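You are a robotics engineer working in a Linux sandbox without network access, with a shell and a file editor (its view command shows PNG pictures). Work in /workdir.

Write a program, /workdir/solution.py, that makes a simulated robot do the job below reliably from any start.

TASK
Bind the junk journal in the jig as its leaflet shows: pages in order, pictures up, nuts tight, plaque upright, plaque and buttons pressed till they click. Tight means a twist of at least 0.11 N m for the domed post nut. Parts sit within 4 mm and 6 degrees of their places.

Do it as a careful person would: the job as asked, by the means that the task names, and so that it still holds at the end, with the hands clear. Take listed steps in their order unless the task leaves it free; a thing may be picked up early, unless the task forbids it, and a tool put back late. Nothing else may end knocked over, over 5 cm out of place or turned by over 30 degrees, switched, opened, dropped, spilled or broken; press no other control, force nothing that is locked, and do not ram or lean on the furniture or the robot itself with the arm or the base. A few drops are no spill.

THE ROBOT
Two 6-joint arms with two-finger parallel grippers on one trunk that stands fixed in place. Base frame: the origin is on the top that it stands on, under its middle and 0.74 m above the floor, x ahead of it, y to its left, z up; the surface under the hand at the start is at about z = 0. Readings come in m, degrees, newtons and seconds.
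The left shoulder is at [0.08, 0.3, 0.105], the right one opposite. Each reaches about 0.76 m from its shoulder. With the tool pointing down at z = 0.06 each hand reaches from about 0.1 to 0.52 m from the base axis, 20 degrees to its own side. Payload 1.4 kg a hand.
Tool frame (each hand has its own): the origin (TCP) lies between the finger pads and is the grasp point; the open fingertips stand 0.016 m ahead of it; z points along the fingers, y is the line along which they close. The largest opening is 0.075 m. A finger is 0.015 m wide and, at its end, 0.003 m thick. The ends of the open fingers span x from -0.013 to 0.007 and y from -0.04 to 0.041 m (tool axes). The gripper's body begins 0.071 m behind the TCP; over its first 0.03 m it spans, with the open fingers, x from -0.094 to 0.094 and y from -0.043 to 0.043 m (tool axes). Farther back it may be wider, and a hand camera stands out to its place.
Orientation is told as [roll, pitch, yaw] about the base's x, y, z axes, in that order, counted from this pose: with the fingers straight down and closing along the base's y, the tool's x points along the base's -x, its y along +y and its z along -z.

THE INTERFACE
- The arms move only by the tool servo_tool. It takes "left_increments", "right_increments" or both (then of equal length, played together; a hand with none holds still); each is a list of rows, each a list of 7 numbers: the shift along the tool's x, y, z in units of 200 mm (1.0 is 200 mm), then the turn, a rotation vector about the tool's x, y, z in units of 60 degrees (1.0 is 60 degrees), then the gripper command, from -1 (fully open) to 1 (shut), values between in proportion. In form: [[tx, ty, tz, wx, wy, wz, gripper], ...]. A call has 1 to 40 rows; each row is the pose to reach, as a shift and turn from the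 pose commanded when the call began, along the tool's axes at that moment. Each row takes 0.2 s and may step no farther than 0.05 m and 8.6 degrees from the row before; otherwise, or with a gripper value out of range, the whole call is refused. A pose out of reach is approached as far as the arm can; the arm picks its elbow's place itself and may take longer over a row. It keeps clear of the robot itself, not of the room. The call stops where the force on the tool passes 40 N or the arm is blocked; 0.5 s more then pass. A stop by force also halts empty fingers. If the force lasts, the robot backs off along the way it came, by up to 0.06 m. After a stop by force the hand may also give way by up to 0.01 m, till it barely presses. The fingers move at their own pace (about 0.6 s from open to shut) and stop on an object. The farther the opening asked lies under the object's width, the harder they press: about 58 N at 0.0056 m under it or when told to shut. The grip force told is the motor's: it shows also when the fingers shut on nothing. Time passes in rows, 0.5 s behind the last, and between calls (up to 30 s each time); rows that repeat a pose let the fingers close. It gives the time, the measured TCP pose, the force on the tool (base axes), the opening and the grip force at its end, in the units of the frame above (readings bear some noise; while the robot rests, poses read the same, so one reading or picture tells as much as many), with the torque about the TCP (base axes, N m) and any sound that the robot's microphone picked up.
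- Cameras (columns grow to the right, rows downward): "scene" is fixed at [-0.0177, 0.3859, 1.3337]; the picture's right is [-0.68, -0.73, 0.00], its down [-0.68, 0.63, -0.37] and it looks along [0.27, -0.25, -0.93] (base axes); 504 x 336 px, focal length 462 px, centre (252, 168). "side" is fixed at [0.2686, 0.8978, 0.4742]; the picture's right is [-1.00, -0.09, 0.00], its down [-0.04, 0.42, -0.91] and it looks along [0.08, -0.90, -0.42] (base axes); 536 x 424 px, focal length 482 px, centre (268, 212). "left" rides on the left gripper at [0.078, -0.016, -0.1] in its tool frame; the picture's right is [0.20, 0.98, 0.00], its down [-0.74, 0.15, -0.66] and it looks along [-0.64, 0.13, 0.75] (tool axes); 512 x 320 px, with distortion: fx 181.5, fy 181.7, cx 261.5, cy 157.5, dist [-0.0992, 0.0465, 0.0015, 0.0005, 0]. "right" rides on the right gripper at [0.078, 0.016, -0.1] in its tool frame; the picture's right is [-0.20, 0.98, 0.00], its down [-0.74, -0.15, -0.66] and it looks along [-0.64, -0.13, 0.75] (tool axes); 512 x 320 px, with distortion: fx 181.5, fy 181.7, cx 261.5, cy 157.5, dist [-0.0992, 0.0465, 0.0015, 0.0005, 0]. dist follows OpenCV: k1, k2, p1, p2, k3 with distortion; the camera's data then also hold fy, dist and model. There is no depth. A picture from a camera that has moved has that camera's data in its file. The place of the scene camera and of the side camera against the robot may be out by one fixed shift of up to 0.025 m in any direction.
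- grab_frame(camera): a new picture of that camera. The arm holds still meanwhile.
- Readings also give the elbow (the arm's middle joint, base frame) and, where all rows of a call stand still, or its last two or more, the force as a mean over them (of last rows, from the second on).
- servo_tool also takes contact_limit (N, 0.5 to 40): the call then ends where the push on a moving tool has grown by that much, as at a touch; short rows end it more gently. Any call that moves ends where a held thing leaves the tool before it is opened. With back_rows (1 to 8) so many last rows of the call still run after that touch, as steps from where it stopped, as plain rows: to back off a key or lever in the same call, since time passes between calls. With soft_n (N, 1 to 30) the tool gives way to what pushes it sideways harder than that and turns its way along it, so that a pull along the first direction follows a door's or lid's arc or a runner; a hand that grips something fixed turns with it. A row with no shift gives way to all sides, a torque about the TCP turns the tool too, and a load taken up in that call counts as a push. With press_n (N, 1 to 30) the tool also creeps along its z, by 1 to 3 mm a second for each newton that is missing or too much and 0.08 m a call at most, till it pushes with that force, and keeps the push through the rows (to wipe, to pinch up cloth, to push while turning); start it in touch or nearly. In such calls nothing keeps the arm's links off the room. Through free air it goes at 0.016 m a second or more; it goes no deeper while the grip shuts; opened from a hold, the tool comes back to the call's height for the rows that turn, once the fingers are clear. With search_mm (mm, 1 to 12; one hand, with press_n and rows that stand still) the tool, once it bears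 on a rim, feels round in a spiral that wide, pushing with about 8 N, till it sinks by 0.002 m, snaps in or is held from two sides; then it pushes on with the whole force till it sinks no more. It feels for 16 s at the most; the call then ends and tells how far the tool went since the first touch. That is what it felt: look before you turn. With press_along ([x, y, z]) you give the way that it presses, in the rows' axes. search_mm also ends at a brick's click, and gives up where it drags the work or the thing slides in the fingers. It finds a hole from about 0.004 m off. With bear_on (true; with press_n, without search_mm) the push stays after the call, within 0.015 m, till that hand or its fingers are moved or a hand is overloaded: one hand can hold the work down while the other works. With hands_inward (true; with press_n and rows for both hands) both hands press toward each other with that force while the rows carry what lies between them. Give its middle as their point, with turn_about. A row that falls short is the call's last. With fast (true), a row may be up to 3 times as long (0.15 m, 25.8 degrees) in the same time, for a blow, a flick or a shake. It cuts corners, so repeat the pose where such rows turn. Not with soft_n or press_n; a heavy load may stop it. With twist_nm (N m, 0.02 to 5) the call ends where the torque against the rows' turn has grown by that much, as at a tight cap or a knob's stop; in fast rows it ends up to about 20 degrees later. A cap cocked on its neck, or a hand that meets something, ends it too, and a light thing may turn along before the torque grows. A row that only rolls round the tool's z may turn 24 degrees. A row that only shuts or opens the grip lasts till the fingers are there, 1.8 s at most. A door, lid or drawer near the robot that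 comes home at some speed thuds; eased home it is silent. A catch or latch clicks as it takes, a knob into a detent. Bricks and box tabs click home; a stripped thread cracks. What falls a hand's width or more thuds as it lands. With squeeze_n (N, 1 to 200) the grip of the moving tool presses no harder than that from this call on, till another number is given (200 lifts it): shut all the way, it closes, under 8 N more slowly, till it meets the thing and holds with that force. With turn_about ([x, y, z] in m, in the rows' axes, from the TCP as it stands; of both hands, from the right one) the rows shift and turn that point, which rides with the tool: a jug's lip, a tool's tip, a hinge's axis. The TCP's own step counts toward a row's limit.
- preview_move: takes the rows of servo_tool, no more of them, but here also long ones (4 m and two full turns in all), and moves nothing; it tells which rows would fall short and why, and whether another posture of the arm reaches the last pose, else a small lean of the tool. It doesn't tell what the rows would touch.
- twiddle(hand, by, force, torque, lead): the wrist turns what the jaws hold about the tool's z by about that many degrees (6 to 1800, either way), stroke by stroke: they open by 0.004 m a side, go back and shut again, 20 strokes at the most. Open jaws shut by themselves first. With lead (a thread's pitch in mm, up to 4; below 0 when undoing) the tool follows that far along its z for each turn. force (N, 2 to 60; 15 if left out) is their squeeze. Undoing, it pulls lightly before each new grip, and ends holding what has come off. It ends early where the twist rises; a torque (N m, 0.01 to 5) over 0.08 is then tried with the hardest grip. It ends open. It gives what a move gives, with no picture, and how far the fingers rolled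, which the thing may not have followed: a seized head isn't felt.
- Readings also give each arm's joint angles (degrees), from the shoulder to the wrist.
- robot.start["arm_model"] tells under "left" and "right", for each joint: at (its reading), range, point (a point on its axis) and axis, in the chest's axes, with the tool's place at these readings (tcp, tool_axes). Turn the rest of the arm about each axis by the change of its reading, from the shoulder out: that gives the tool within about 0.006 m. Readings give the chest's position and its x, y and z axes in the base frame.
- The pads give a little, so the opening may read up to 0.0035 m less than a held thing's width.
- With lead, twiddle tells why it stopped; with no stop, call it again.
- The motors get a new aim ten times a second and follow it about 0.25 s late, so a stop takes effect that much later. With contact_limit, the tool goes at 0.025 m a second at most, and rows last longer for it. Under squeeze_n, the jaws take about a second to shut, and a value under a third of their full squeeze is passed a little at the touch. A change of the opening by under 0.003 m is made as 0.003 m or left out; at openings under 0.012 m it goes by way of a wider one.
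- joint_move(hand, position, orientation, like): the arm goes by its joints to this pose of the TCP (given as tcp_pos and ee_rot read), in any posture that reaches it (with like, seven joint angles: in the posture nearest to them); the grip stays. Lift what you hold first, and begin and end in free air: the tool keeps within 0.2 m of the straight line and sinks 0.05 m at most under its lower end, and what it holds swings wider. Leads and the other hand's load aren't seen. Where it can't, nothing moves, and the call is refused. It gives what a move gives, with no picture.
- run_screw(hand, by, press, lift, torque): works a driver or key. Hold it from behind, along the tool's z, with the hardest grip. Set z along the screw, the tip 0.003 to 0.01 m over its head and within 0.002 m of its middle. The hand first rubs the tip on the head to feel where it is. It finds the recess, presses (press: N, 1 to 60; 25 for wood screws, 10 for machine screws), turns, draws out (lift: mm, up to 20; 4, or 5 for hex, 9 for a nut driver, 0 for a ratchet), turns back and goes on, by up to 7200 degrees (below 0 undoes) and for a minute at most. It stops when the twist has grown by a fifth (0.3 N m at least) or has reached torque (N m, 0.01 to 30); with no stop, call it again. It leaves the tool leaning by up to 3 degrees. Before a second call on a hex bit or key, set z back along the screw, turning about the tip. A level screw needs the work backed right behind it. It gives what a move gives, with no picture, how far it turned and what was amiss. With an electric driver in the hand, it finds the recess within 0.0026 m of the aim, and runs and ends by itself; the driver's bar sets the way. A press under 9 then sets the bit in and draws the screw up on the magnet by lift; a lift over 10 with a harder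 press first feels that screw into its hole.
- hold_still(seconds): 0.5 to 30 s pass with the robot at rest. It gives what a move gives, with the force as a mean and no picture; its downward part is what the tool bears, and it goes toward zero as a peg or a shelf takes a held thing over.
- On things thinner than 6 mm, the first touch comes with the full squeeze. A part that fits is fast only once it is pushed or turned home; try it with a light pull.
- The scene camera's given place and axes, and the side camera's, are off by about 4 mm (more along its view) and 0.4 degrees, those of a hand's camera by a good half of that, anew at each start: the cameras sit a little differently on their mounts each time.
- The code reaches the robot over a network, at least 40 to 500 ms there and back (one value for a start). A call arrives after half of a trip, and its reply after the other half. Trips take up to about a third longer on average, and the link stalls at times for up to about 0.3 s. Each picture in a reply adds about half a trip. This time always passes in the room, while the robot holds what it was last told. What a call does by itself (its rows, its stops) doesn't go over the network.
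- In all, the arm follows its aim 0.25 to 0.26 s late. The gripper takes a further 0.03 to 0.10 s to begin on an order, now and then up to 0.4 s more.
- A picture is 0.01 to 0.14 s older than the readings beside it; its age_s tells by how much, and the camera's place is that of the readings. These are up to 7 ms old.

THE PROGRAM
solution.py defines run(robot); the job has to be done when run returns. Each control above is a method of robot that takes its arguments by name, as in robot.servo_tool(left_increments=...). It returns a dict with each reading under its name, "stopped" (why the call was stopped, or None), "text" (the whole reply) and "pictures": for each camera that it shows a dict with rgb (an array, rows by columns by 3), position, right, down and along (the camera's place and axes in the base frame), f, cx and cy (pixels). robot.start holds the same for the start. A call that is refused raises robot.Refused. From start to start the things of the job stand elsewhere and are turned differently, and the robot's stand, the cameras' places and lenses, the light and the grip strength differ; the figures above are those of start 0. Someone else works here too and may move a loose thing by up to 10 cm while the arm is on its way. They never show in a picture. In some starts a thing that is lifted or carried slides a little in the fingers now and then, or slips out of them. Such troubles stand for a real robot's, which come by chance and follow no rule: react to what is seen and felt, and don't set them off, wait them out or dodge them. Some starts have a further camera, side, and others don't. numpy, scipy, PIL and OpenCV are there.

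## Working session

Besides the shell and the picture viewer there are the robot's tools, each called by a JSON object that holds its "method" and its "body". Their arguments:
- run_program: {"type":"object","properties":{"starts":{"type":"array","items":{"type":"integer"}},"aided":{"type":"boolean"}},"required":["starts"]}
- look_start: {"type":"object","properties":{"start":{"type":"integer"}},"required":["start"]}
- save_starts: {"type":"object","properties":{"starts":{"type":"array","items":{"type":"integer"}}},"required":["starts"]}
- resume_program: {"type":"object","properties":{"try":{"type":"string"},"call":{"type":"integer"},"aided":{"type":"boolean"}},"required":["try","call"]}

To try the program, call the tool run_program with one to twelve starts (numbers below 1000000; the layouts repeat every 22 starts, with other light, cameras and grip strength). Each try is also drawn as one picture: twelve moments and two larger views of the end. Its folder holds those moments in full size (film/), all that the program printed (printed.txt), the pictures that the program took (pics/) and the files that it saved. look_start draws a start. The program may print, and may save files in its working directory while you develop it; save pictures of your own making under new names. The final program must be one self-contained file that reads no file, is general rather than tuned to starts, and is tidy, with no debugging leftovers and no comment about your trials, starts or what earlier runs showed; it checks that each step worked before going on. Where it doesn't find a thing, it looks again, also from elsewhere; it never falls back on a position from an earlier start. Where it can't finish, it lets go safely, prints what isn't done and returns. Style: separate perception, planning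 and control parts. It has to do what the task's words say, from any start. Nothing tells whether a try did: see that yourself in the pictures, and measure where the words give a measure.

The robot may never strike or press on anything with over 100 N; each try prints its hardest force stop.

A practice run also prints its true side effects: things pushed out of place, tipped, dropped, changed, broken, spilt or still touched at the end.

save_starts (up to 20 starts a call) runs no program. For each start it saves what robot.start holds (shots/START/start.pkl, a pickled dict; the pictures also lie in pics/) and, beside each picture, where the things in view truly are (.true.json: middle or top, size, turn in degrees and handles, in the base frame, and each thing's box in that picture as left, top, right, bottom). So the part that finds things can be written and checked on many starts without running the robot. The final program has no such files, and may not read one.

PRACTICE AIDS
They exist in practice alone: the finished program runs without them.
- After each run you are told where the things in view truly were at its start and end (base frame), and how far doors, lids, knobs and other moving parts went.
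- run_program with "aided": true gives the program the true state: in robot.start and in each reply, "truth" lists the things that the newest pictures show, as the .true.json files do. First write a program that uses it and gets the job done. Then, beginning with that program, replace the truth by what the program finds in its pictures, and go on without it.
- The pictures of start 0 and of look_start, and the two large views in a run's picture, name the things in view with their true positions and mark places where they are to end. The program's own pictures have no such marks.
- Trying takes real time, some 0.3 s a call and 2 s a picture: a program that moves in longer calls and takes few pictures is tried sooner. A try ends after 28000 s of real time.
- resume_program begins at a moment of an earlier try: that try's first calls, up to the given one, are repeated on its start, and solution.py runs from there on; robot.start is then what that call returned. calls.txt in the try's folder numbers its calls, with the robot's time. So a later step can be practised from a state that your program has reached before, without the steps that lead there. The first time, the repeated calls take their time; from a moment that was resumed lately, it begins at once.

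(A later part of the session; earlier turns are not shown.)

```bash
cd /workdir; cat src/b_vision.py
```

```text
# =============================================================================
# Perception: pictures, shapes, and fitting a shape to its edges
# =============================================================================

UNKNOWN = (np.nan, np.nan, np.nan)


def tones(rgb):
    """Log brightness, warmth and greenness of colours; shadows change only the first."""
    r, g, b = np.moveaxis(np.log(np.asarray(rgb, np.float32) + 12), -1, 0)
    return np.stack([(r + g + b) / 3, r - b, 1.5 * (g - (r + b) / 2)], -1)


def sample(image, uv):
    """Bilinear samples of an image at pixel positions (..., 2)."""
    flat = np.asarray(uv, np.float32).reshape(-1, 2)
    count = len(flat)
    grid = np.resize(flat, (count // 512 + 1, 512, 2))
    out = cv2.remap(image, grid, None, cv2.INTER_LINEAR, borderMode=cv2.BORDER_REPLICATE)
    return out.reshape((-1,) + image.shape[2:])[:count].reshape(np.shape(uv)[:-1] + image.shape[2:])


def told_pose(picture):
    axes = np.stack([picture["right"], picture["down"], picture["along"]], 1)
    return pose(picture["position"], Rotation.from_matrix(axes).as_matrix())


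class View:
    """One picture, its lens, the camera's pose T, and how far off the robot's own parts hide things in it."""

    def __init__(self, picture, T, robot_balls):
        self.rgb = np.ascontiguousarray(picture["rgb"], np.float32)
        self.tones = tones(cv2.GaussianBlur(self.rgb, (0, 0), 0.6))
        self.f = np.array([picture["f"], picture.get("fy", picture["f"])], float)
        self.centre = np.array([picture["cx"], picture["cy"]], float)
        self.lens = np.array(picture.get("dist", np.zeros(5)), float)
        self.size = np.array(self.rgb.shape[1::-1])
        self.T = T
        u, v = np.meshgrid(*(np.arange(1, n + 2, 3) for n in self.size))
        along = self.rays(np.stack([u, v], -1)) @ (robot_balls[:, :3] - self.eye).T
        inside = robot_balls[:, 3] ** 2 - ((robot_balls[:, :3] - self.eye) ** 2).sum(1) + along ** 2
        entry = along - np.sqrt(np.maximum(inside, 0))
        self.robot_depth = np.where((inside > 0) & (entry > 0.012), entry, 9.0).min(1).reshape(u.shape)

    @property
    def eye(self):
        return self.T[:3, 3]

    def project(self, points):
        d = (np.asarray(points, float) - self.eye) @ self.T[:3, :3]
        depth = np.maximum(d[..., 2], 1e-3)
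        x, y = np.clip(d[..., 0] / depth, -3, 3), np.clip(d[..., 1] / depth, -3, 3)
        k1, k2, p1, p2, k3 = self.lens
        r2 = x * x + y * y
        gain = 1 + r2 * (k1 + r2 * (k2 + r2 * k3))
        return np.stack([x * gain + 2 * p1 * x * y + p2 * (r2 + 2 * x * x),
                         y * gain + p1 * (r2 + 2 * y * y) + 2 * p2 * x * y], -1) * self.f + self.centre

    def rays(self, uv):
        K = np.array([[self.f[0], 0, self.centre[0]], [0, self.f[1], self.centre[1]], [0, 0, 1]])
        xy = cv2.undistortPointsIter(np.asarray(uv, float).reshape(-1, 1, 2), K, self.lens, None, None,
                                     (cv2.TERM_CRITERIA_COUNT, 20, 0))[:, 0]
        return unit(np.c_[xy, np.ones(len(xy))] @ self.T[:3, :3].T)

    def on_level(self, uv, height):
        rays = self.rays(uv)
        return self.eye + rays * ((height - self.eye[2]) / rays[:, 2])[:, None]

    def open_at(self, uv, distance, border=3):
        """Whether something that far off would be seen at these pixels."""
        cell = np.clip(uv, 0, self.size - 1).astype(int) // 3
        within = ((uv >= border) & (uv <= self.size - 1 - border)).all(-1)
        return within & (self.robot_depth[cell[..., 1], cell[..., 0]] > distance + 0.004)

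    def shows(self, points, border=3):
        return self.open_at(self.project(points), np.linalg.norm(points - self.eye, axis=-1), border)

    def plan(self, T, half, step):
        """The picture as seen square on to the x-y plane of T: rows along x, columns along y."""
        x, y = (np.arange(-round(h / step), round(h / step) + 1) * step for h in half)
        points = apply(T, np.stack(np.broadcast_arrays(x[:, None], y[None], 0.0), -1))
        return sample(self.rgb, self.project(points)), self.shows(points, 1), points


class Block:
    """A box of one colour; `top` is that of its +z face. Edges that are found `by_hue` ignore shadows and gloss."""

    rim = False

    def __init__(self, centre, size, colour, top=None, R=None, edges=True, by_hue=False):
        self.T, self.half = pose(centre, R), np.asarray(size, float) / 2
        self.tones, self.edges, self.by_hue = tones([colour, top or colour]), edges, by_hue

    def outline(self, eye, spacing):
        points, tangents = [], []
        for a in range(3):
            count = int(2 * self.half[a] / spacing)
            b, c = (a + 1) % 3, (a + 2) % 3
            for sb in (-1, 1):
                for sc in (-1, 1):
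                    if count and (sb * eye[b] > self.half[b] or sc * eye[c] > self.half[c]):
                        p = np.zeros((count, 3))
                        p[:, a] = ((np.arange(count) + 0.5) / count * 2 - 1) * self.half[a]
                        p[:, b], p[:, c] = sb * self.half[b], sc * self.half[c]
                        points.append(p)
                        tangents.append(np.tile(np.eye(3)[a], (count, 1)))
        return points, tangents

    def hit(self, eye, rays):
        """Where rays from the eye enter, in ray lengths, and whether that is on the top."""
        with np.errstate(divide="ignore", invalid="ignore"):
            a, b = (-self.half - eye) / rays, (self.half - eye) / rays
        near, far = np.minimum(a, b), np.maximum(a, b)
        entry = near.max(1)
        return np.where((entry < far.min(1)) & (entry > 0), entry, np.inf), (near[:, 2] >= entry) & (eye[2] > 0)


class Card(Block):
    """A thin sheet whose cut edge is a light line."""

    rim = True

    def outline(self, eye, spacing):
        points, tangents = [], []
        for a in (0, 1):
            count = int(2 * self.half[a] / spacing) + 1
            for side in (-1, 1):
                p = np.zeros((count, 3))
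                p[:, a] = ((np.arange(count) + 0.5) / count * 2 - 1) * self.half[a]
                p[:, 1 - a] = side * self.half[1 - a]
                p[:, 2] = 0 if side * eye[1 - a] > self.half[1 - a] else np.sign(eye[2]) * self.half[2]
                points.append(p)
                tangents.append(np.tile(np.eye(3)[a], (count, 1)))
        return points, tangents


class Frame(Card):
    """A light line that is printed round a rectangle."""

    def hit(self, eye, rays):
        return np.full(len(rays), np.inf), np.zeros(len(rays), bool)

    def outline(self, eye, spacing):
        return super().outline(eye, spacing) if eye[2] > 0 else ([], [])


class Wedge(Block):
    """A box whose top rises along x by `slope`; `size` gives its height in the middle."""

    def __init__(self, centre, size, slope, colour):
        super().__init__(centre, size, colour)
        self.slope = slope

    def outline(self, eye, spacing):
        points, tangents = super().outline(eye - Z * self.slope * eye[0], spacing)
        for p, t in zip(points, tangents):
            share = (p[:, 2] / self.half[2] + 1) / 2
            p[:, 2] += share * self.slope * p[:, 0]
            t[:, 2] += share * self.slope * t[:, 0]
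        return points, tangents

    def hit(self, eye, rays):
        shear = np.eye(3) - self.slope * np.outer(Z, X)
        deep = Block((0, 0, 0), 2 * self.half + Z, UNKNOWN)
        entry, top = deep.hit(shear @ eye + Z / 2, rays @ shear.T)
        above = eye[2] + np.where(np.isfinite(entry), entry, 0) * rays[:, 2] > -self.half[2]
        return np.where(above, entry, np.inf), top


class Round(Block):
    """An upright cylinder."""

    def __init__(self, centre, diameter, height, colour, by_hue=False):
        super().__init__(centre, (diameter, diameter, height), colour, by_hue=by_hue)

    def outline(self, eye, spacing):
        r, h = self.half[0], self.half[2]
        a = np.linspace(0, 2 * np.pi, max(12, int(2 * np.pi * r / spacing)), endpoint=False)
        ring = np.stack([np.cos(a), np.sin(a), 0 * a], 1)
        levels = (-h, h) if h > 3e-4 else (h,)
        points, tangents = [r * ring + z * Z for z in levels], [np.cross(Z, ring)] * len(levels)
        count, reach = int(2 * h / spacing), np.hypot(eye[0], eye[1])
        if count and reach > 2 * r:
            for side in (-1, 1):
                b = np.arctan2(eye[1], eye[0]) + side * np.arccos(r / reach)
                z = ((np.arange(count) + 0.5) / count * 2 - 1) * h
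                points.append(r * np.array([np.cos(b), np.sin(b), 0]) + z[:, None] * Z)
                tangents.append(np.tile(Z, (count, 1)))
        return points, tangents

    def hit(self, eye, rays):
        a, b = (rays[:, :2] ** 2).sum(1), rays[:, :2] @ eye[:2]
        with np.errstate(divide="ignore", invalid="ignore"):
            root = np.sqrt(b * b - a * (eye[:2] @ eye[:2] - self.half[0] ** 2))
            low, high = (-self.half[2] - eye[2]) / rays[:, 2], (self.half[2] - eye[2]) / rays[:, 2]
            cap = np.minimum(low, high)
            entry, leave = np.maximum((-b - root) / a, cap), np.minimum((-b + root) / a, np.maximum(low, high))
        return np.where((entry < leave) & (entry > 0), entry, np.inf), (cap >= entry) & (eye[2] > 0)


def cast(eye, points, things, behind):
    """Tones met by the rays from the eye through the points, and how far along; things are (pose, solids)."""
    reach, seen = np.full(len(points), np.inf), np.tile(tones(behind), (len(points), 1))
    for T, solids in things:
        for solid in solids:
            into = inverse(T @ solid.T)
            t, top = solid.hit(apply(into, eye), (points - eye) @ into[:3, :3].T)
            nearer = t < reach
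            reach[nearer], seen[nearer] = t[nearer], solid.tones[top[nearer].astype(int)]
    return seen, reach


class Edges:
    """The edges of a shape that one view should show, with the change of tone expected across each."""

    def __init__(self, view, shape, T, around=(), behind=UNKNOWN, pixels=3.0, hidden_too=False):
        spacing = pixels * norm(T[:3, 3] - view.eye) / view.f[0]
        points, tangents, owner, rim = [np.zeros((0, 3))], [np.zeros((0, 3))], [], []
        for n, solid in enumerate(shape):
            if solid.edges:
                for p, t in zip(*solid.outline(apply(inverse(T @ solid.T), view.eye), spacing)):
                    points.append(apply(solid.T, p))
                    tangents.append(t @ solid.T[:3, :3].T)
                    owner += [n] * len(p)
                    rim += [solid.rim and p[0, 2] == 0] * len(p)
        local, rim = np.vstack(points), np.array(rim, bool)
        points, tangents = apply(T, local), np.vstack(tangents) @ T[:3, :3].T
        rays = points - view.eye
        distance = np.linalg.norm(rays, axis=1)
        across = unit(np.cross(tangents, rays) + 1e-12) * distance[:, None] / view.f[0]
        side = np.where(rim, 1.5, 0.7)[:, None] * across
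        seen, reach = cast(view.eye, np.vstack([points - side, points + side, points]), [(T, shape), *around], behind)
        (before, after, _), reach = np.split(seen, 3), np.split(reach, 3)[2]
        by_hue = np.array([shape[n].by_hue for n in owner], bool)
        weights = np.where(by_hue[:, None], [0, 1, 2], 1).astype(np.float32)
        change = (after - before) * weights
        plain = (np.abs(change).max(1) < 0.02) | (np.isnan(before[:, 0]) & np.isnan(after[:, 0]))
        keep = (reach > np.where(rim, 0.98, 0.996)) & (rim | ~plain) & (hidden_too | view.shows(points))
        uv = view.project(points)
        along = unit(view.project(points + 1e-4 * tangents) - uv + 1e-12)
        normal = np.stack([-along[:, 1], along[:, 0]], 1)
        normal *= np.sign(((view.project(points + across) - uv) * normal).sum(1, keepdims=True))
        self.view, self.local, self.normal, self.rim = view, local[keep], normal[keep], rim[keep]
        self.change = np.where(plain[:, None], 0, change)[keep].astype(np.float32)
        self.by_hue, self.weights, self.distance = by_hue[keep], weights[keep], distance[keep]

    def __len__(self):
        return len(self.local)

    def likeness(self, change):
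        """How well measured changes of tone (points, trials, 3) suit the expected ones: 0 to about 1."""
        expected, change = self.change[:, None], change * self.weights[:, None]
        size = np.sqrt((change ** 2).sum(-1)) + 1e-6
        wanted = np.sqrt((expected ** 2).sum(-1)) + 1e-6
        cosine = np.maximum((change * expected).sum(-1) / (size * wanted), 0)
        known = cosine ** 2 * size / (size + np.minimum(0.25 * wanted, 0.2))
        return np.where(np.isnan(wanted), 0.8 * size / (size + 0.12), known)

    def rim_likeness(self, before, middle, after):
        """The same for a light line, from the brightness on it and on its two sides."""
        rise = np.maximum(middle - np.maximum(before, after), 0) * self.rim[:, None]
        return rise / (rise + 0.07)

    def scores(self, uv, image, width):
        """Likeness at pixel positions (points, trials, 2); hidden ones count as middling."""
        step = width * self.normal[:, None]
        like = self.likeness(sample(image, uv + step) - sample(image, uv - step))
        if self.rim.any():
            like = np.maximum(like, self.rim_likeness(*(sample(image, uv + k * step)[..., 0] for k in (-1.5, 0, 1.5))))
        return np.where(self.view.open_at(uv, self.distance[:, None], 0), like, 0.15)

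    def measure(self, uv, reach):
        """Offset along the normal to the best edge within reach, and its likeness."""
        t = np.arange(-reach - 2.5, reach + 2.51, 0.5)
        along = self.normal[:, ::-1] * [1, -1]
        line = uv[:, None] + t[:, None] * self.normal[:, None]
        colours = sum(sample(self.view.rgb, line + k * along[:, None]) for k in (-1, 0, 1)) / 3
        shade, t, before, after = tones(colours), t[4:-4], colours[:, 2:-6], colours[:, 6:-2]
        contrast = np.where(self.by_hue[:, None, None], np.cross(before, after), after - before)
        step = best_peak(t, np.linalg.norm(contrast, axis=-1), self.likeness(shade[:, 6:-2] - shade[:, 2:-6]))
        light = shade[..., 0]
        line = best_peak(t, colours[:, 4:-4].sum(-1), self.rim_likeness(light[:, :-8], light[:, 4:-4], light[:, 8:]))
        return np.where(line[1] > 0.6 * step[1], [line[0], np.maximum(line[1], step[1])], step)


def best_peak(t, strength, likeness):
    """Per row: place and likeness of the peak of strength that suits best, near ones preferred."""
    peak = (strength[:, 1:-1] >= strength[:, :-2]) & (strength[:, 1:-1] >= strength[:, 2:])
    best = 1 + np.argmax(likeness[:, 1:-1] * peak * np.exp(-0.5 * (t[1:-1] / t[-1]) ** 2), axis=1)
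    rows = np.arange(len(strength))
    a, b, c = (strength[rows, best + k] for k in (-1, 0, 1))
    fine = np.clip((a - c) / np.minimum(2 * (a - 2 * b + c), -1e-6), -0.5, 0.5)
    return t[best] + 0.5 * fine, likeness[rows, best] * peak[rows, best - 1]


def freedoms(shift, degrees, axes=None, pivot=(0, 0, 0)):
    """Expected errors of a pose, as rows of shift and turn: along and about `axes`, turning about `pivot`."""
    axes = np.eye(3) if axes is None else axes
    shifts = [np.r_[s * a, 0, 0, 0] for s, a in zip(np.broadcast_to(shift, 3), axes.T) if s]
    spins = [np.radians(d) * np.r_[np.cross(pivot, a), a] for d, a in zip(np.broadcast_to(degrees, 3), axes.T) if d]
    return np.array(shifts + spins).reshape(-1, 6)


def camera_freedoms(view, T, shift, degrees):
    """The same for an object at T, as they come from a doubt about the camera's pose."""
    return freedoms(shift, degrees, pivot=apply(inverse(T), view.eye))


class Fit:
    """Fits the pose of a shape to one or more views. `loose` holds the expected errors of the guess."""

    def __init__(self, views, shape, guess, loose, around=(), behind=UNKNOWN):
        self.views, self.shape, self.guess, self.loose = views, shape, guess, loose
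        self.around, self.behind = around, behind
        self.x = np.zeros(len(loose))
        self.edges, self.likeness, self.offsets = [], np.zeros(0), np.zeros(0)
        self.information = np.zeros((len(loose), len(loose)))

    @property
    def T(self):
        return self.guess @ nudge(self.x @ self.loose)

    def find_edges(self, pixels):
        found = [Edges(view, self.shape, self.T, self.around, self.behind, pixels) for view in self.views]
        self.edges = [edges for edges in found if len(edges)]

    def pixels(self, edges):
        """Pixel positions of the edge points and their derivatives (points, 2, freedoms)."""
        T = self.T
        moves = self.loose[:, None, :3] + np.cross(self.loose[:, None, 3:], edges.local)
        uv = edges.view.project(apply(T, edges.local))
        return uv, np.moveaxis(edges.view.project(apply(T, edges.local + 0.01 * moves)) - uv, 0, -1) / 0.01

    def search(self, tries=1500, keep=6, pixels=6.0):
        """Looks widely for the pose, from blurred to sharp, and then refines it."""
        self.find_edges(pixels)
        if not self.edges:
            return self
        rng = np.random.default_rng(0)
        linear = [self.pixels(edges) for edges in self.edges]
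        slopes = np.vstack([np.einsum("nik,ni->nk", J, e.normal) for (_, J), e in zip(linear, self.edges)])
        stiffness = slopes.T @ slopes / len(slopes)
        seeds, spread = self.x[None], np.eye(len(self.x))
        for width in (4.0, 3.0, 2.0, 1.4, 1.0):
            if width > 1.5 and np.trace(stiffness) < width ** 2:
                continue
            trials = seeds[np.arange(tries) % len(seeds)]
            trials[len(seeds):] += rng.normal(size=(tries - len(seeds), len(self.x))) @ spread.T
            score = sum(e.scores((uv[..., None] + J @ (trials - self.x).T).transpose(0, 2, 1).astype(np.float32),
                                 cv2.GaussianBlur(e.view.tones, (0, 0), 0.4 * width), width).sum(0)
                        for (uv, J), e in zip(linear, self.edges)) / len(slopes) - 0.003 * (trials ** 2).sum(1)
            order, seeds = np.argsort(-score)[:200], []
            for x in trials[order]:
                if len(seeds) < keep and all((x - s) @ stiffness @ (x - s) > width ** 2 for s in seeds):
                    seeds.append(x)
            seeds, tries = np.array(seeds), max(tries * 2 // 3, 400)
            spread = np.linalg.cholesky(np.linalg.inv(2 * np.eye(len(self.x)) + stiffness * len(self.x) / width ** 2))
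        results = []
        for x in seeds[:3]:
            self.x = x.copy()
            self.refine((2.5, 1.5), pixels)
            results.append((self.match - 0.003 * self.x @ self.x, self.x))
        self.x = max(results, key=lambda result: result[0])[1]
        return self.refine((1.5, 1.5))

    def refine(self, reaches=(4, 3, 2, 1.5, 1.5), pixels=3.0):
        """Draws the shape onto the nearest suitable edges."""
        for n, reach in enumerate(reaches):
            if n % 3 == 0:
                self.find_edges(pixels)
            if not self.edges:
                self.likeness = self.offsets = np.zeros(0)
                return self
            parts = []
            for edges in self.edges:
                uv, J = self.pixels(edges)
                parts.append((np.einsum("nik,ni->nk", J, edges.normal), *edges.measure(uv, reach)))
            slopes, offsets, self.likeness = (np.concatenate(part) for part in zip(*parts))
            step = np.zeros(len(self.x))
            for scale in (0.6 * reach, 0.4 * reach, 0.3 * reach, 0.3 * reach):
                weight = pixels / 3 * self.likeness ** 2 / (1 + ((offsets - slopes @ step) / scale) ** 2) ** 2
                self.information = slopes.T @ (weight[:, None] * slopes)
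                step = np.linalg.solve(self.information + np.eye(len(step)), slopes.T @ (weight * offsets) - self.x)
            self.x, self.offsets = self.x + step, offsets - slopes @ step
        return self

    @property
    def support(self):
        """Per edge point: how well the picture bears it out."""
        return self.likeness * np.exp(-0.5 * (self.offsets / 0.7) ** 2)

    @property
    def match(self):
        return float(self.support.sum() / (len(self.offsets) + 3))


def scan(view, shape, area, yaws, behind, pixels, count=4):
    """The likeliest places of a shape that stands on the table within area ((x0, x1), (y0, y1))."""
    tile, found = 0.15, []
    image = cv2.GaussianBlur(view.tones, (0, 0), 1.0)
    for x, y, yaw in itertools.product(*(np.arange(low + tile / 2, high + tile / 2, tile) for low, high in area), yaws):
        T = flat_pose((x, y, 0), yaw)
        if (T[:3, 3] - view.eye) @ view.T[:3, 2] < 0.1 or np.abs(view.project(T[:3, 3]) / view.size - 0.5).max() > 0.7:
            continue
        edges = Edges(view, shape, T, behind=behind, pixels=pixels, hidden_too=True)
        steps = np.arange(-tile / 2, tile / 2, max(2.2 * norm(T[:3, 3] - view.eye) / view.f[0], 0.005))
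        shifts = np.array([(a, b, 0) for a in steps for b in steps])
        score = edges.scores(view.project(apply(T, edges.local)[:, None] + shifts), image, 2.0).mean(0)
        found += [(score[k], shifted(T, shifts[k])) for k in np.argsort(-score)[:3]]
    places = []
    for _, T in sorted(found, key=lambda item: -item[0]):
        if len(places) < count and all(apart(T, seen)[0] > 0.018 for seen in places):
            places.append(T)
    return places
```

```bash
cd /workdir; cat src/c_things.py src/c_things_small.py
```

```text
# =============================================================================
# Perception: the things of the job
# =============================================================================

TABLE, WOOD, DARK_WOOD, BRASS = (185, 175, 158), (185, 130, 80), (80, 55, 45), (150, 110, 45)
LEDGER, CARD, MAROON, GOLD = (190, 175, 130), (215, 205, 190), (60, 22, 28), (200, 160, 80)

JIG_SIZE = np.array([0.1628, 0.1226, 0.04])
COVER_SIZE = np.array([0.142, 0.102, 0.004])
PAGE_SIZE = np.array([0.136, 0.096, 0.001])
LINING, POST_TOP, POST_DIAMETER = 0.044, 0.071, 0.0045
POSTS = np.array([[-0.04, 0.038, 0.0], [0.04, 0.038, 0.0]])
STUDS = np.array([[0.028, -0.01, 0.0], [-0.008, -0.01, 0.0], [-0.04, -0.01, 0.0]])

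SHEETS = {"ledger": LEDGER, "green": (30, 95, 55), "yellow": (200, 170, 45), "blue": (50, 70, 110),
          "purple": (75, 40, 125), "pink": (205, 140, 160), "red": (135, 25, 30), "cover": (75, 24, 34)}
LEAFLET_ORDER = ["blue", "ledger", "red", "green", "ledger", "pink", "ledger", "yellow", "purple", "ledger", "cover"]
SLOTS = ["ledger"] * 4 + ["green", "yellow", "blue", "purple", "pink", "red", "cover"]
SLOT_PITCH, SLOT_RISE, LEAN = 0.0254, 0.004, 6.0
RACK_SIZE = np.array([0.286, 0.116, 0.045])


def sheet_size(name):
    return COVER_SIZE if name == "cover" else PAGE_SIZE


def sheet_holes(name):
    return POSTS if name == "cover" else POSTS - 0.002 * Y


def sheet_solid(name, T=np.eye(4), shade=1.0):
    """A page or the front cover: x runs to its top, y to its holes, z out of its picture."""
    kind, back = (Block, SHEETS[name]) if name == "cover" else (Card, LEDGER if name == "ledger" else CARD)
    return kind(T[:3, 3], sheet_size(name), shade * np.array(back), tuple(shade * c for c in SHEETS[name]), T[:3, :3])


def sheet_shape(name):
    """A sheet with its holes and the border that is printed on it."""
    size = sheet_size(name)
    face = size[2] / 2 * Z
    shape = [sheet_solid(name)] + [Round(hole + side * face, 0.0057, 2e-5, UNKNOWN) for hole in sheet_holes(name) for side in (-1, 1)]
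    if name in ("green", "blue", "purple", "red"):
        shape.append(Frame(face, (size - 0.0054) * [1, 1, 0], UNKNOWN))
    if name == "blue":
        shape.append(Block(face, (*(size[:2] - 0.0125), 1e-5), CARD))
    return shape


def sheet_corners(name):
    return np.array(list(itertools.product((-1, 0, 1), (-1, 1), (0,)))) * sheet_size(name) / 2


def stack_top(laid):
    return LINING + sum(sheet_size(name)[2] for name in laid)


def jig_shape(laid=()):
    """The jig with the back cover, its posts, and the sheets that lie on it."""
    fences = [((0, 0.0554), (0.12, 0.0086)), ((0, -0.0554), (0.12, 0.0086)),
              ((0.0754, 0), (0.0086, 0.08)), ((-0.0754, 0), (0.0086, 0.08))]
    top = stack_top(laid)
    shape = [Block((0, 0, JIG_SIZE[2] / 2), JIG_SIZE, WOOD), Block((0, 0, LINING - 0.002), COVER_SIZE, MAROON, LEDGER)]
    shape += [Block((*at, 0.042), (*size, 0.004), DARK_WOOD) for at, size in fences]
    shape += [post_solid(post, top) for post in POSTS]
    if laid:
        name, size = laid[-1], (*sheet_size(laid[-1])[:2], top - LINING)
        middle = (0, (POSTS - sheet_holes(name))[0, 1], (top + LINING) / 2)
        shape.append(Block(middle, size, LEDGER, SHEETS[name], edges=name == "cover"))
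    if "cover" in laid:
        shape += [Block((0, -0.0111, top), (0.121, 0.0652, 1e-4), GOLD), Block((0, 0.0239, top), (0.123, 0.0048, 2e-4), CARD)]
        shape += [stud_solid(stud, top) for stud in STUDS]
    return shape


def post_solid(post, top):
    return Round(post + (POST_TOP + top) / 2 * Z, POST_DIAMETER, POST_TOP - top, BRASS)


def stud_solid(stud, top):
    return Round(stud + (top + 0.0004) * Z, 0.0093, 0.0005, (85, 62, 25))


def slot_pose(slot, lean=LEAN):
    """Where a sheet stands in the rack's frame."""
    foot = pose(((slot - 5) * SLOT_PITCH, 0, 0.006 + slot * SLOT_RISE), turn(Y, lean - 90))
    return foot @ pose(X * sheet_size(SLOTS[slot])[0] / 2)


def upright_in(slot):
    """Where a sheet stands free of both walls of its slot."""
    return pose(0.001 * X) @ slot_pose(slot, 0.0)


def rack_shape(leans):
    """The rack with the sheets that are left in it; `leans` maps their slots to their lean."""
    wedge = Wedge((0, 0, RACK_SIZE[2] / 2), RACK_SIZE, SLOT_RISE / SLOT_PITCH, (85, 52, 38))
    return [wedge] + [sheet_solid(SLOTS[slot], slot_pose(slot, lean), 0.7) for slot, lean in leans.items()]


def find_on_table(view, shape, area, yaws, pixels):
    """The best fit of a shape that stands somewhere in the area, or None."""
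    loose = freedoms((0.008, 0.008, 0.003), (0, 0, 3))
    fits = [Fit([view], shape, T, loose, behind=TABLE).search(300) for T in scan(view, shape, area, yaws, TABLE, pixels)]
    return max(fits, key=lambda fit: fit.support.sum(), default=None)


def level(T, height=0.0):
    """The pose set level at that height."""
    return flat_pose((T[0, 3], T[1, 3], height), yaw_of(T))


def locate_jig(view, bench, shift=0.003, degrees=0.7, around=()):
    """Fits the jig, given the doubt about the camera's pose."""
    loose = camera_freedoms(view, bench.jig, shift, degrees)
    fit = Fit([view], jig_shape(bench.laid), bench.jig, loose, [*bench.solids()[1:], *around], TABLE)
    return fit.search(3000 if shift > 0.005 else 700)


def locate_rack(view, bench, shift=0.002):
    """Fits the rack, given the doubt about its place."""
    loose = np.vstack([freedoms((shift, shift, 0), (0, 0, 250 * shift)), camera_freedoms(view, bench.rack, 0.002, 0.5)])
    return Fit([view], rack_shape(bench.leans), bench.rack, loose, bench.solids()[:1], TABLE).search(1000)


def locate_in_rack(view, bench, rack, slot):
    """Fits one sheet, which may lean either way in its slot, given the rack's pose as this view shows it."""
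    name, rest = SLOTS[slot], {k: lean for k, lean in bench.leans.items() if k != slot}
    loose = freedoms((0.0005, 0.0015, 0.001), (0, 4, 0), pivot=-X * sheet_size(name)[0] / 2)
    return Fit([view], [sheet_solid(name, shade=0.7)], rack @ slot_pose(slot, bench.leans[slot]), loose,
               [(rack, rack_shape(rest))]).search(500)


def locate_held(view, name, guess, pinch, slip, doubt, around=()):
    """Fits a sheet held at `pinch` (its own frame), which may have slid by `slip`; the hand's place is in `doubt`."""
    loose = freedoms((slip, slip, doubt), (400 * doubt, 400 * doubt, 700 * slip), pivot=pinch)
    return Fit([view], sheet_shape(name), guess, loose, around).search(1500 if slip > 0.002 else 600)
# =============================================================================
# Perception: the small parts, and all that is known of the bench
# =============================================================================

SEARCH_AREA = np.array([[-0.26, 0.215], [-0.22, 0.345]])
TRAY_SIZE = np.array([0.24, 0.15, 0.008])
TRAY_SEATS = [("strip", (0.045, 0.045, 0.016)), ("washer", (0.085, -0.035, 0.017)), ("washer", (0.04, -0.035, 0.017))]
PART_SIZES = {"strip": (0.142, 0.022, 0.004), "washer": (0.018, 0.018, 0.002), "nut": (0.02, 0.02, 0.0175),
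              "button": (0.02, 0.02, 0.007), "plaque": (0.024, 0.052, 0.008)}
LOOKS = {"strip": "strip", "washer": "brass", "nut": "brass", "button": "button", "plaque": "plaque"}

# How dark the plaque's face is, by the millimetre, as it looks when upright.
GREETINGS = np.array([[float(c) for c in row] for row in """
10000000000000000000000000000000000000000000011
10000000000000000000000000000000000000000000011
10000112110000000000000000111000000000000000011
10001234321000000000000111232100000000000000001
10012354432110000000111233343100100111111100001
10013553332222222222222576443222221233222211001
10014642123555555545655797664466643566656531001
10014653235677888789875786676688966888878741001
10013665556655798679864686676788866889878842001
10012478755543576456643565565666654799766631001
10001368633321233223322233333333322477533211001
10001466421110111111110111111111111465211100001
10001243210000000000000000000000001232100000001
10000111100000000000000000000000000111000000001
10000000000000000000000000000000000000000000001
10000000000000000000000000000000000000000000001
11000000000000000000000000000000000000000001111
""".split()], np.float32)[::-1, ::-1]


class Part(NamedTuple):
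    """A small part and the pose of the middle of its underside."""
    kind: str
    T: np.ndarray


class Hint(NamedTuple):
    """Something on the table that looks like a part: what it looks like, how much so, and how good the view was."""
    look: str
    strength: float
    T: np.ndarray
    quality: float


def part_shape(kind):
    size = PART_SIZES[kind]
    middle = size[2] / 2 * Z
    if kind == "strip":
        return [Block(middle, size, (80, 55, 48))] + [Round((x, 0, size[2]), 0.0057, 2e-5, UNKNOWN) for x in POSTS[:, 0]]
    if kind == "washer":
        return [Round(middle, size[0], size[2], (150, 120, 50), by_hue=True), Round(2 * middle, 0.0058, 2e-5, UNKNOWN)]
    if kind == "nut":
        return [Round(z * Z, diameter, height, (160, 115, 45), by_hue=True)
                for z, diameter, height in ((0.009, 0.02, 0.009), (0.00225, 0.013, 0.0045), (0.0148, 0.0085, 0.0026))]
    if kind == "button":
        return [Round(middle, size[0], size[2], (25, 100, 105), by_hue=True)]
    return [Block(middle, size, (75, 45, 35), (215, 205, 185))]


def part_middle(part):
    return apply(part.T, PART_SIZES[part.kind][2] / 2 * Z)


def tilt_of(T):
    """Degrees by which the z axis is off the vertical."""
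    return float(np.degrees(np.arccos(np.clip(T[2, 2], -1, 1))))


def tray_shape():
    return [Block(TRAY_SIZE[2] / 2 * Z, TRAY_SIZE, (205, 145, 85), by_hue=True)]


class Bench:
    """What is known of the things on the table."""

    def __init__(self, jig):
        self.jig, self.rack, self.tray = jig, None, None
        self.leans = dict.fromkeys(range(len(SLOTS)), LEAN)
        self.laid, self.mounted, self.hints = [], [], []

    def sheet_in(self, slot):
        return self.rack @ slot_pose(slot, self.leans[slot])

    def solids(self):
        """Poses and shapes of the jig, the rack and the parts on the journal."""
        rack = [] if self.rack is None else [(self.rack, rack_shape(self.leans))]
        return [(self.jig, jig_shape(self.laid)), *rack, *((part.T, part_shape(part.kind)) for part in self.mounted)]

    def ground(self, points):
        """Height of what lies flat under the points: the table, the tray or the jig's clamps."""
        x, y = np.abs(np.moveaxis(apply(inverse(self.jig), points), -1, 0))[:2]
        on_tray = (np.abs(apply(inverse(self.tray), points)[..., :2]) < TRAY_SIZE[:2] / 2).all(-1)
        return np.maximum(TRAY_SIZE[2] * on_tray, 0.004 * ((x < 0.105) & (y < 0.011)))

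    def tray_parts(self):
        return [Part(kind, self.tray @ pose(seat)) for kind, seat in TRAY_SEATS]


def blobs(measure, valid, points, step, threshold):
    """Places where a measure stands out from its surroundings over the size of a small part, and by how many thresholds."""
    weight = valid.astype(np.float32)
    centre, surround = (cv2.GaussianBlur(measure * weight, (0, 0), s / step) / (cv2.GaussianBlur(weight, (0, 0), s / step) + 0.02)
                        for s in (0.004, 0.016))
    rise = (centre - surround) * valid / threshold
    peaks = (rise == ndimage.maximum_filter(rise, int(0.02 / step))) & (rise > 1)
    return [(strength, pose(point)) for strength, point in zip(rise[peaks], points[peaks])]


def lettering(light, valid, points, step):
    """Poses at which the brightness of a plan looks roughly like the plaque's word."""
    size = int(0.052 / step) | 1
    light = cv2.GaussianBlur(light, (0, 0), 0.0008 / step) - cv2.GaussianBlur(light, (0, 0), 0.012 / step)
    best, yaws = np.zeros_like(light), np.zeros_like(light)
    for yaw in range(0, 360, 8):
        M = cv2.getRotationMatrix2D(np.array(GREETINGS.shape[::-1]) / 2 - 0.5, yaw, 0.001 / step)
        M[:, 2] += size // 2 + 0.5 - np.array(GREETINGS.shape[::-1]) / 2
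        inside = np.float32(cv2.warpAffine(np.ones_like(GREETINGS), M, (size, size)) > 0.99)
        word = -cv2.warpAffine(GREETINGS, M, (size, size))
        word = (word - word[inside > 0].mean()) * inside
        mean, square = (cv2.filter2D(image, -1, inside / inside.sum()) for image in (light, light ** 2))
        score = cv2.filter2D(light, -1, word / norm(word)) / np.sqrt((np.abs(square - mean ** 2) + 0.001) * inside.sum())
        yaws[score > best] = yaw
        best = np.maximum(best, score)
    best *= ndimage.minimum_filter(valid, int(0.016 / step))
    peaks = (best == ndimage.maximum_filter(best, int(0.04 / step))) & (best > 0.6)
    return [flat_pose(point, yaw) for point, yaw in zip(points[peaks], yaws[peaks])]


def word_match(view, face):
    """How well the plaque's word is seen on the x-y plane of `face`, leaving out all that a plain stripe would show too."""
    def detail(image):
        image = image - image.mean(-1, keepdims=True)
        return image - image.mean(-2, keepdims=True)

    light = cv2.GaussianBlur(tones(view.plan(face, (0.0101, 0.0261), 0.001)[0])[..., 0], (0, 0), 0.7)
    seen, word = detail(np.lib.stride_tricks.sliding_window_view(light, GREETINGS.shape)), -detail(GREETINGS)
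    return float(((seen * word).sum((-1, -2)) / norm(word) / np.sqrt((seen ** 2 + 1e-4).sum((-1, -2)))).max())


def read_plaque(view, face):
    """How well the word is seen, in thresholds, and the pose of the face turned so that the word reads right."""
    match, face = max(((word_match(view, face @ flat_pose((0, 0, 0), yaw)), face @ flat_pose((0, 0, 0), yaw)) for yaw in (0, 180)),
                      key=lambda found: found[0])
    return match / 0.6, face


def view_quality(view, bench, points):
    """How well the view shows these points near the table: 0 if hidden, 1 from 0.3 m straight above."""
    clear = cast(view.eye, points.reshape(-1, 3), bench.solids(), UNKNOWN)[1].reshape(points.shape[:-1]) > 1.0
    distance = np.linalg.norm(points - view.eye, axis=-1)
    return (clear & view.shows(points)) * 0.3 * (view.eye[2] - points[..., 2]) ** 2 / distance ** 3


def spot_parts(view, bench, step=0.0015):
    """Hints of brass, of buttons and of the plaque on the table round the jig."""
    image, _, points = view.plan(bench.jig @ pose((*SEARCH_AREA.mean(1), 0.01)), np.ptp(SEARCH_AREA, axis=1) / 2, step)
    valid = view_quality(view, bench, points) > 0.3
    if not valid.any():
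        return []
    light, warmth, green = np.moveaxis(tones(image), -1, 0)
    found = {"brass": blobs((green - 0.05 * warmth) * (warmth > 0), valid, points, step, 0.06),
             "button": blobs(green - warmth, valid, points, step, 0.35),
             "plaque": [read_plaque(view, face) for face in lettering(light, valid, points, step)]}
    hints = []
    for look, places in found.items():
        for strength, T in (place for place in places if place[0] > 1):
            ray = view.eye - T[:3, 3]
            raised = shifted(T, ray / ray[2] * bench.ground(T[:3, 3]))
            hints.append(Hint(look, strength, raised, float(view_quality(view, bench, T[None, :3, 3])[0])))
    return hints


def resting(bench, kind, T):
    """The pose in which a part rests upright with its middle over T, or leans on an edge there."""
    size, foot = np.array(PART_SIZES[kind]), np.array(list(itertools.product(np.linspace(-1, 1, 9), repeat=2)))
    if size[0] == size[1]:
        foot = foot[np.linalg.norm(foot, axis=1) <= 1]
    foot = np.c_[foot * (0.005 if kind == "nut" else size[:2] / 2 - 0.0015), np.zeros(len(foot))]
    heights = bench.ground(apply(level(T), foot))
    if kind == "nut" or np.ptp(heights) == 0:
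        return level(T, heights.max())
    height, *slope = linprog([1, 0, 0], -np.c_[np.ones(len(foot)), foot[:, :2]], -heights, bounds=[(0, 1), (-1, 1), (-1, 1)]).x
    R = rotation(np.cross(Z, [-slope[0], -slope[1], 1]) * np.sinc(np.arctan(norm(slope)) / np.pi) ** -1 / norm([*slope, 1]))
    return level(T, height + size[2] / 2) @ pose(R=R) @ pose(-size[2] / 2 * Z)


def stances(bench, kind, T):
    """The poses that a part may have if its middle is over T."""
    for seat in bench.tray_parts():
        if seat.kind == kind and norm((seat.T - T)[:2, 3]) < 0.008:
            return [level(T, seat.T[2, 3])]
    upright = resting(bench, kind, T)
    if kind != "nut":
        return [upright]
    lying = [flat_pose(0.01 * Z, yaw) @ pose(R=turn(Y, 90)) @ pose(-0.009 * Z) for yaw in range(0, 360, 30)]
    return [upright] + [level(T, float(bench.ground(T[:3, 3]))) @ side for side in lying]


def surroundings(bench):
    return [*bench.solids(), (bench.tray, tray_shape())]


def refit_part(view, bench, part, shift, rise, tilt, yaw, tries=300):
    """Fits a lying part, given the doubts about its place, its height, its tilt and its yaw."""
    middle = PART_SIZES[part.kind][2] / 2 * Z
    yaw = 0 if PART_SIZES[part.kind][0] == PART_SIZES[part.kind][1] and tilt_of(part.T) < 1 else yaw
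    loose = freedoms((shift, shift, rise), (tilt, tilt, yaw), part.T[:3, :3].T, middle)
    return Fit([view], part_shape(part.kind), part.T, loose, surroundings(bench), TABLE).search(tries, pixels=2.5)


def brass_middle(view, part):
    """Whether the middle of a round brass part is as much brass as its rim, as it is on a nut but not on a washer."""
    face = part.T @ pose(PART_SIZES[part.kind][2] * 0.8 * Z)
    image, _, points = view.plan(face, (0.008, 0.008), 0.0005)
    radius = np.linalg.norm(points - face[:3, 3], axis=-1)
    return tones(image)[radius < 0.002].mean(0) - np.median(tones(image)[np.abs(radius - 0.0065) < 0.001], axis=0)


def locate_lying(view, bench, kind, T):
    """The best fit of a part of that kind whose middle is near T."""
    fits = []
    for stance in stances(bench, kind, T):
        leans = kind != "nut" and tilt_of(stance) > 1
        fits.append(refit_part(view, bench, Part(kind, stance), 0.003, 0.002 if leans else 0.0005, 6 * leans, 8))
    return sorted(fits, key=lambda fit: -fit.match)
```

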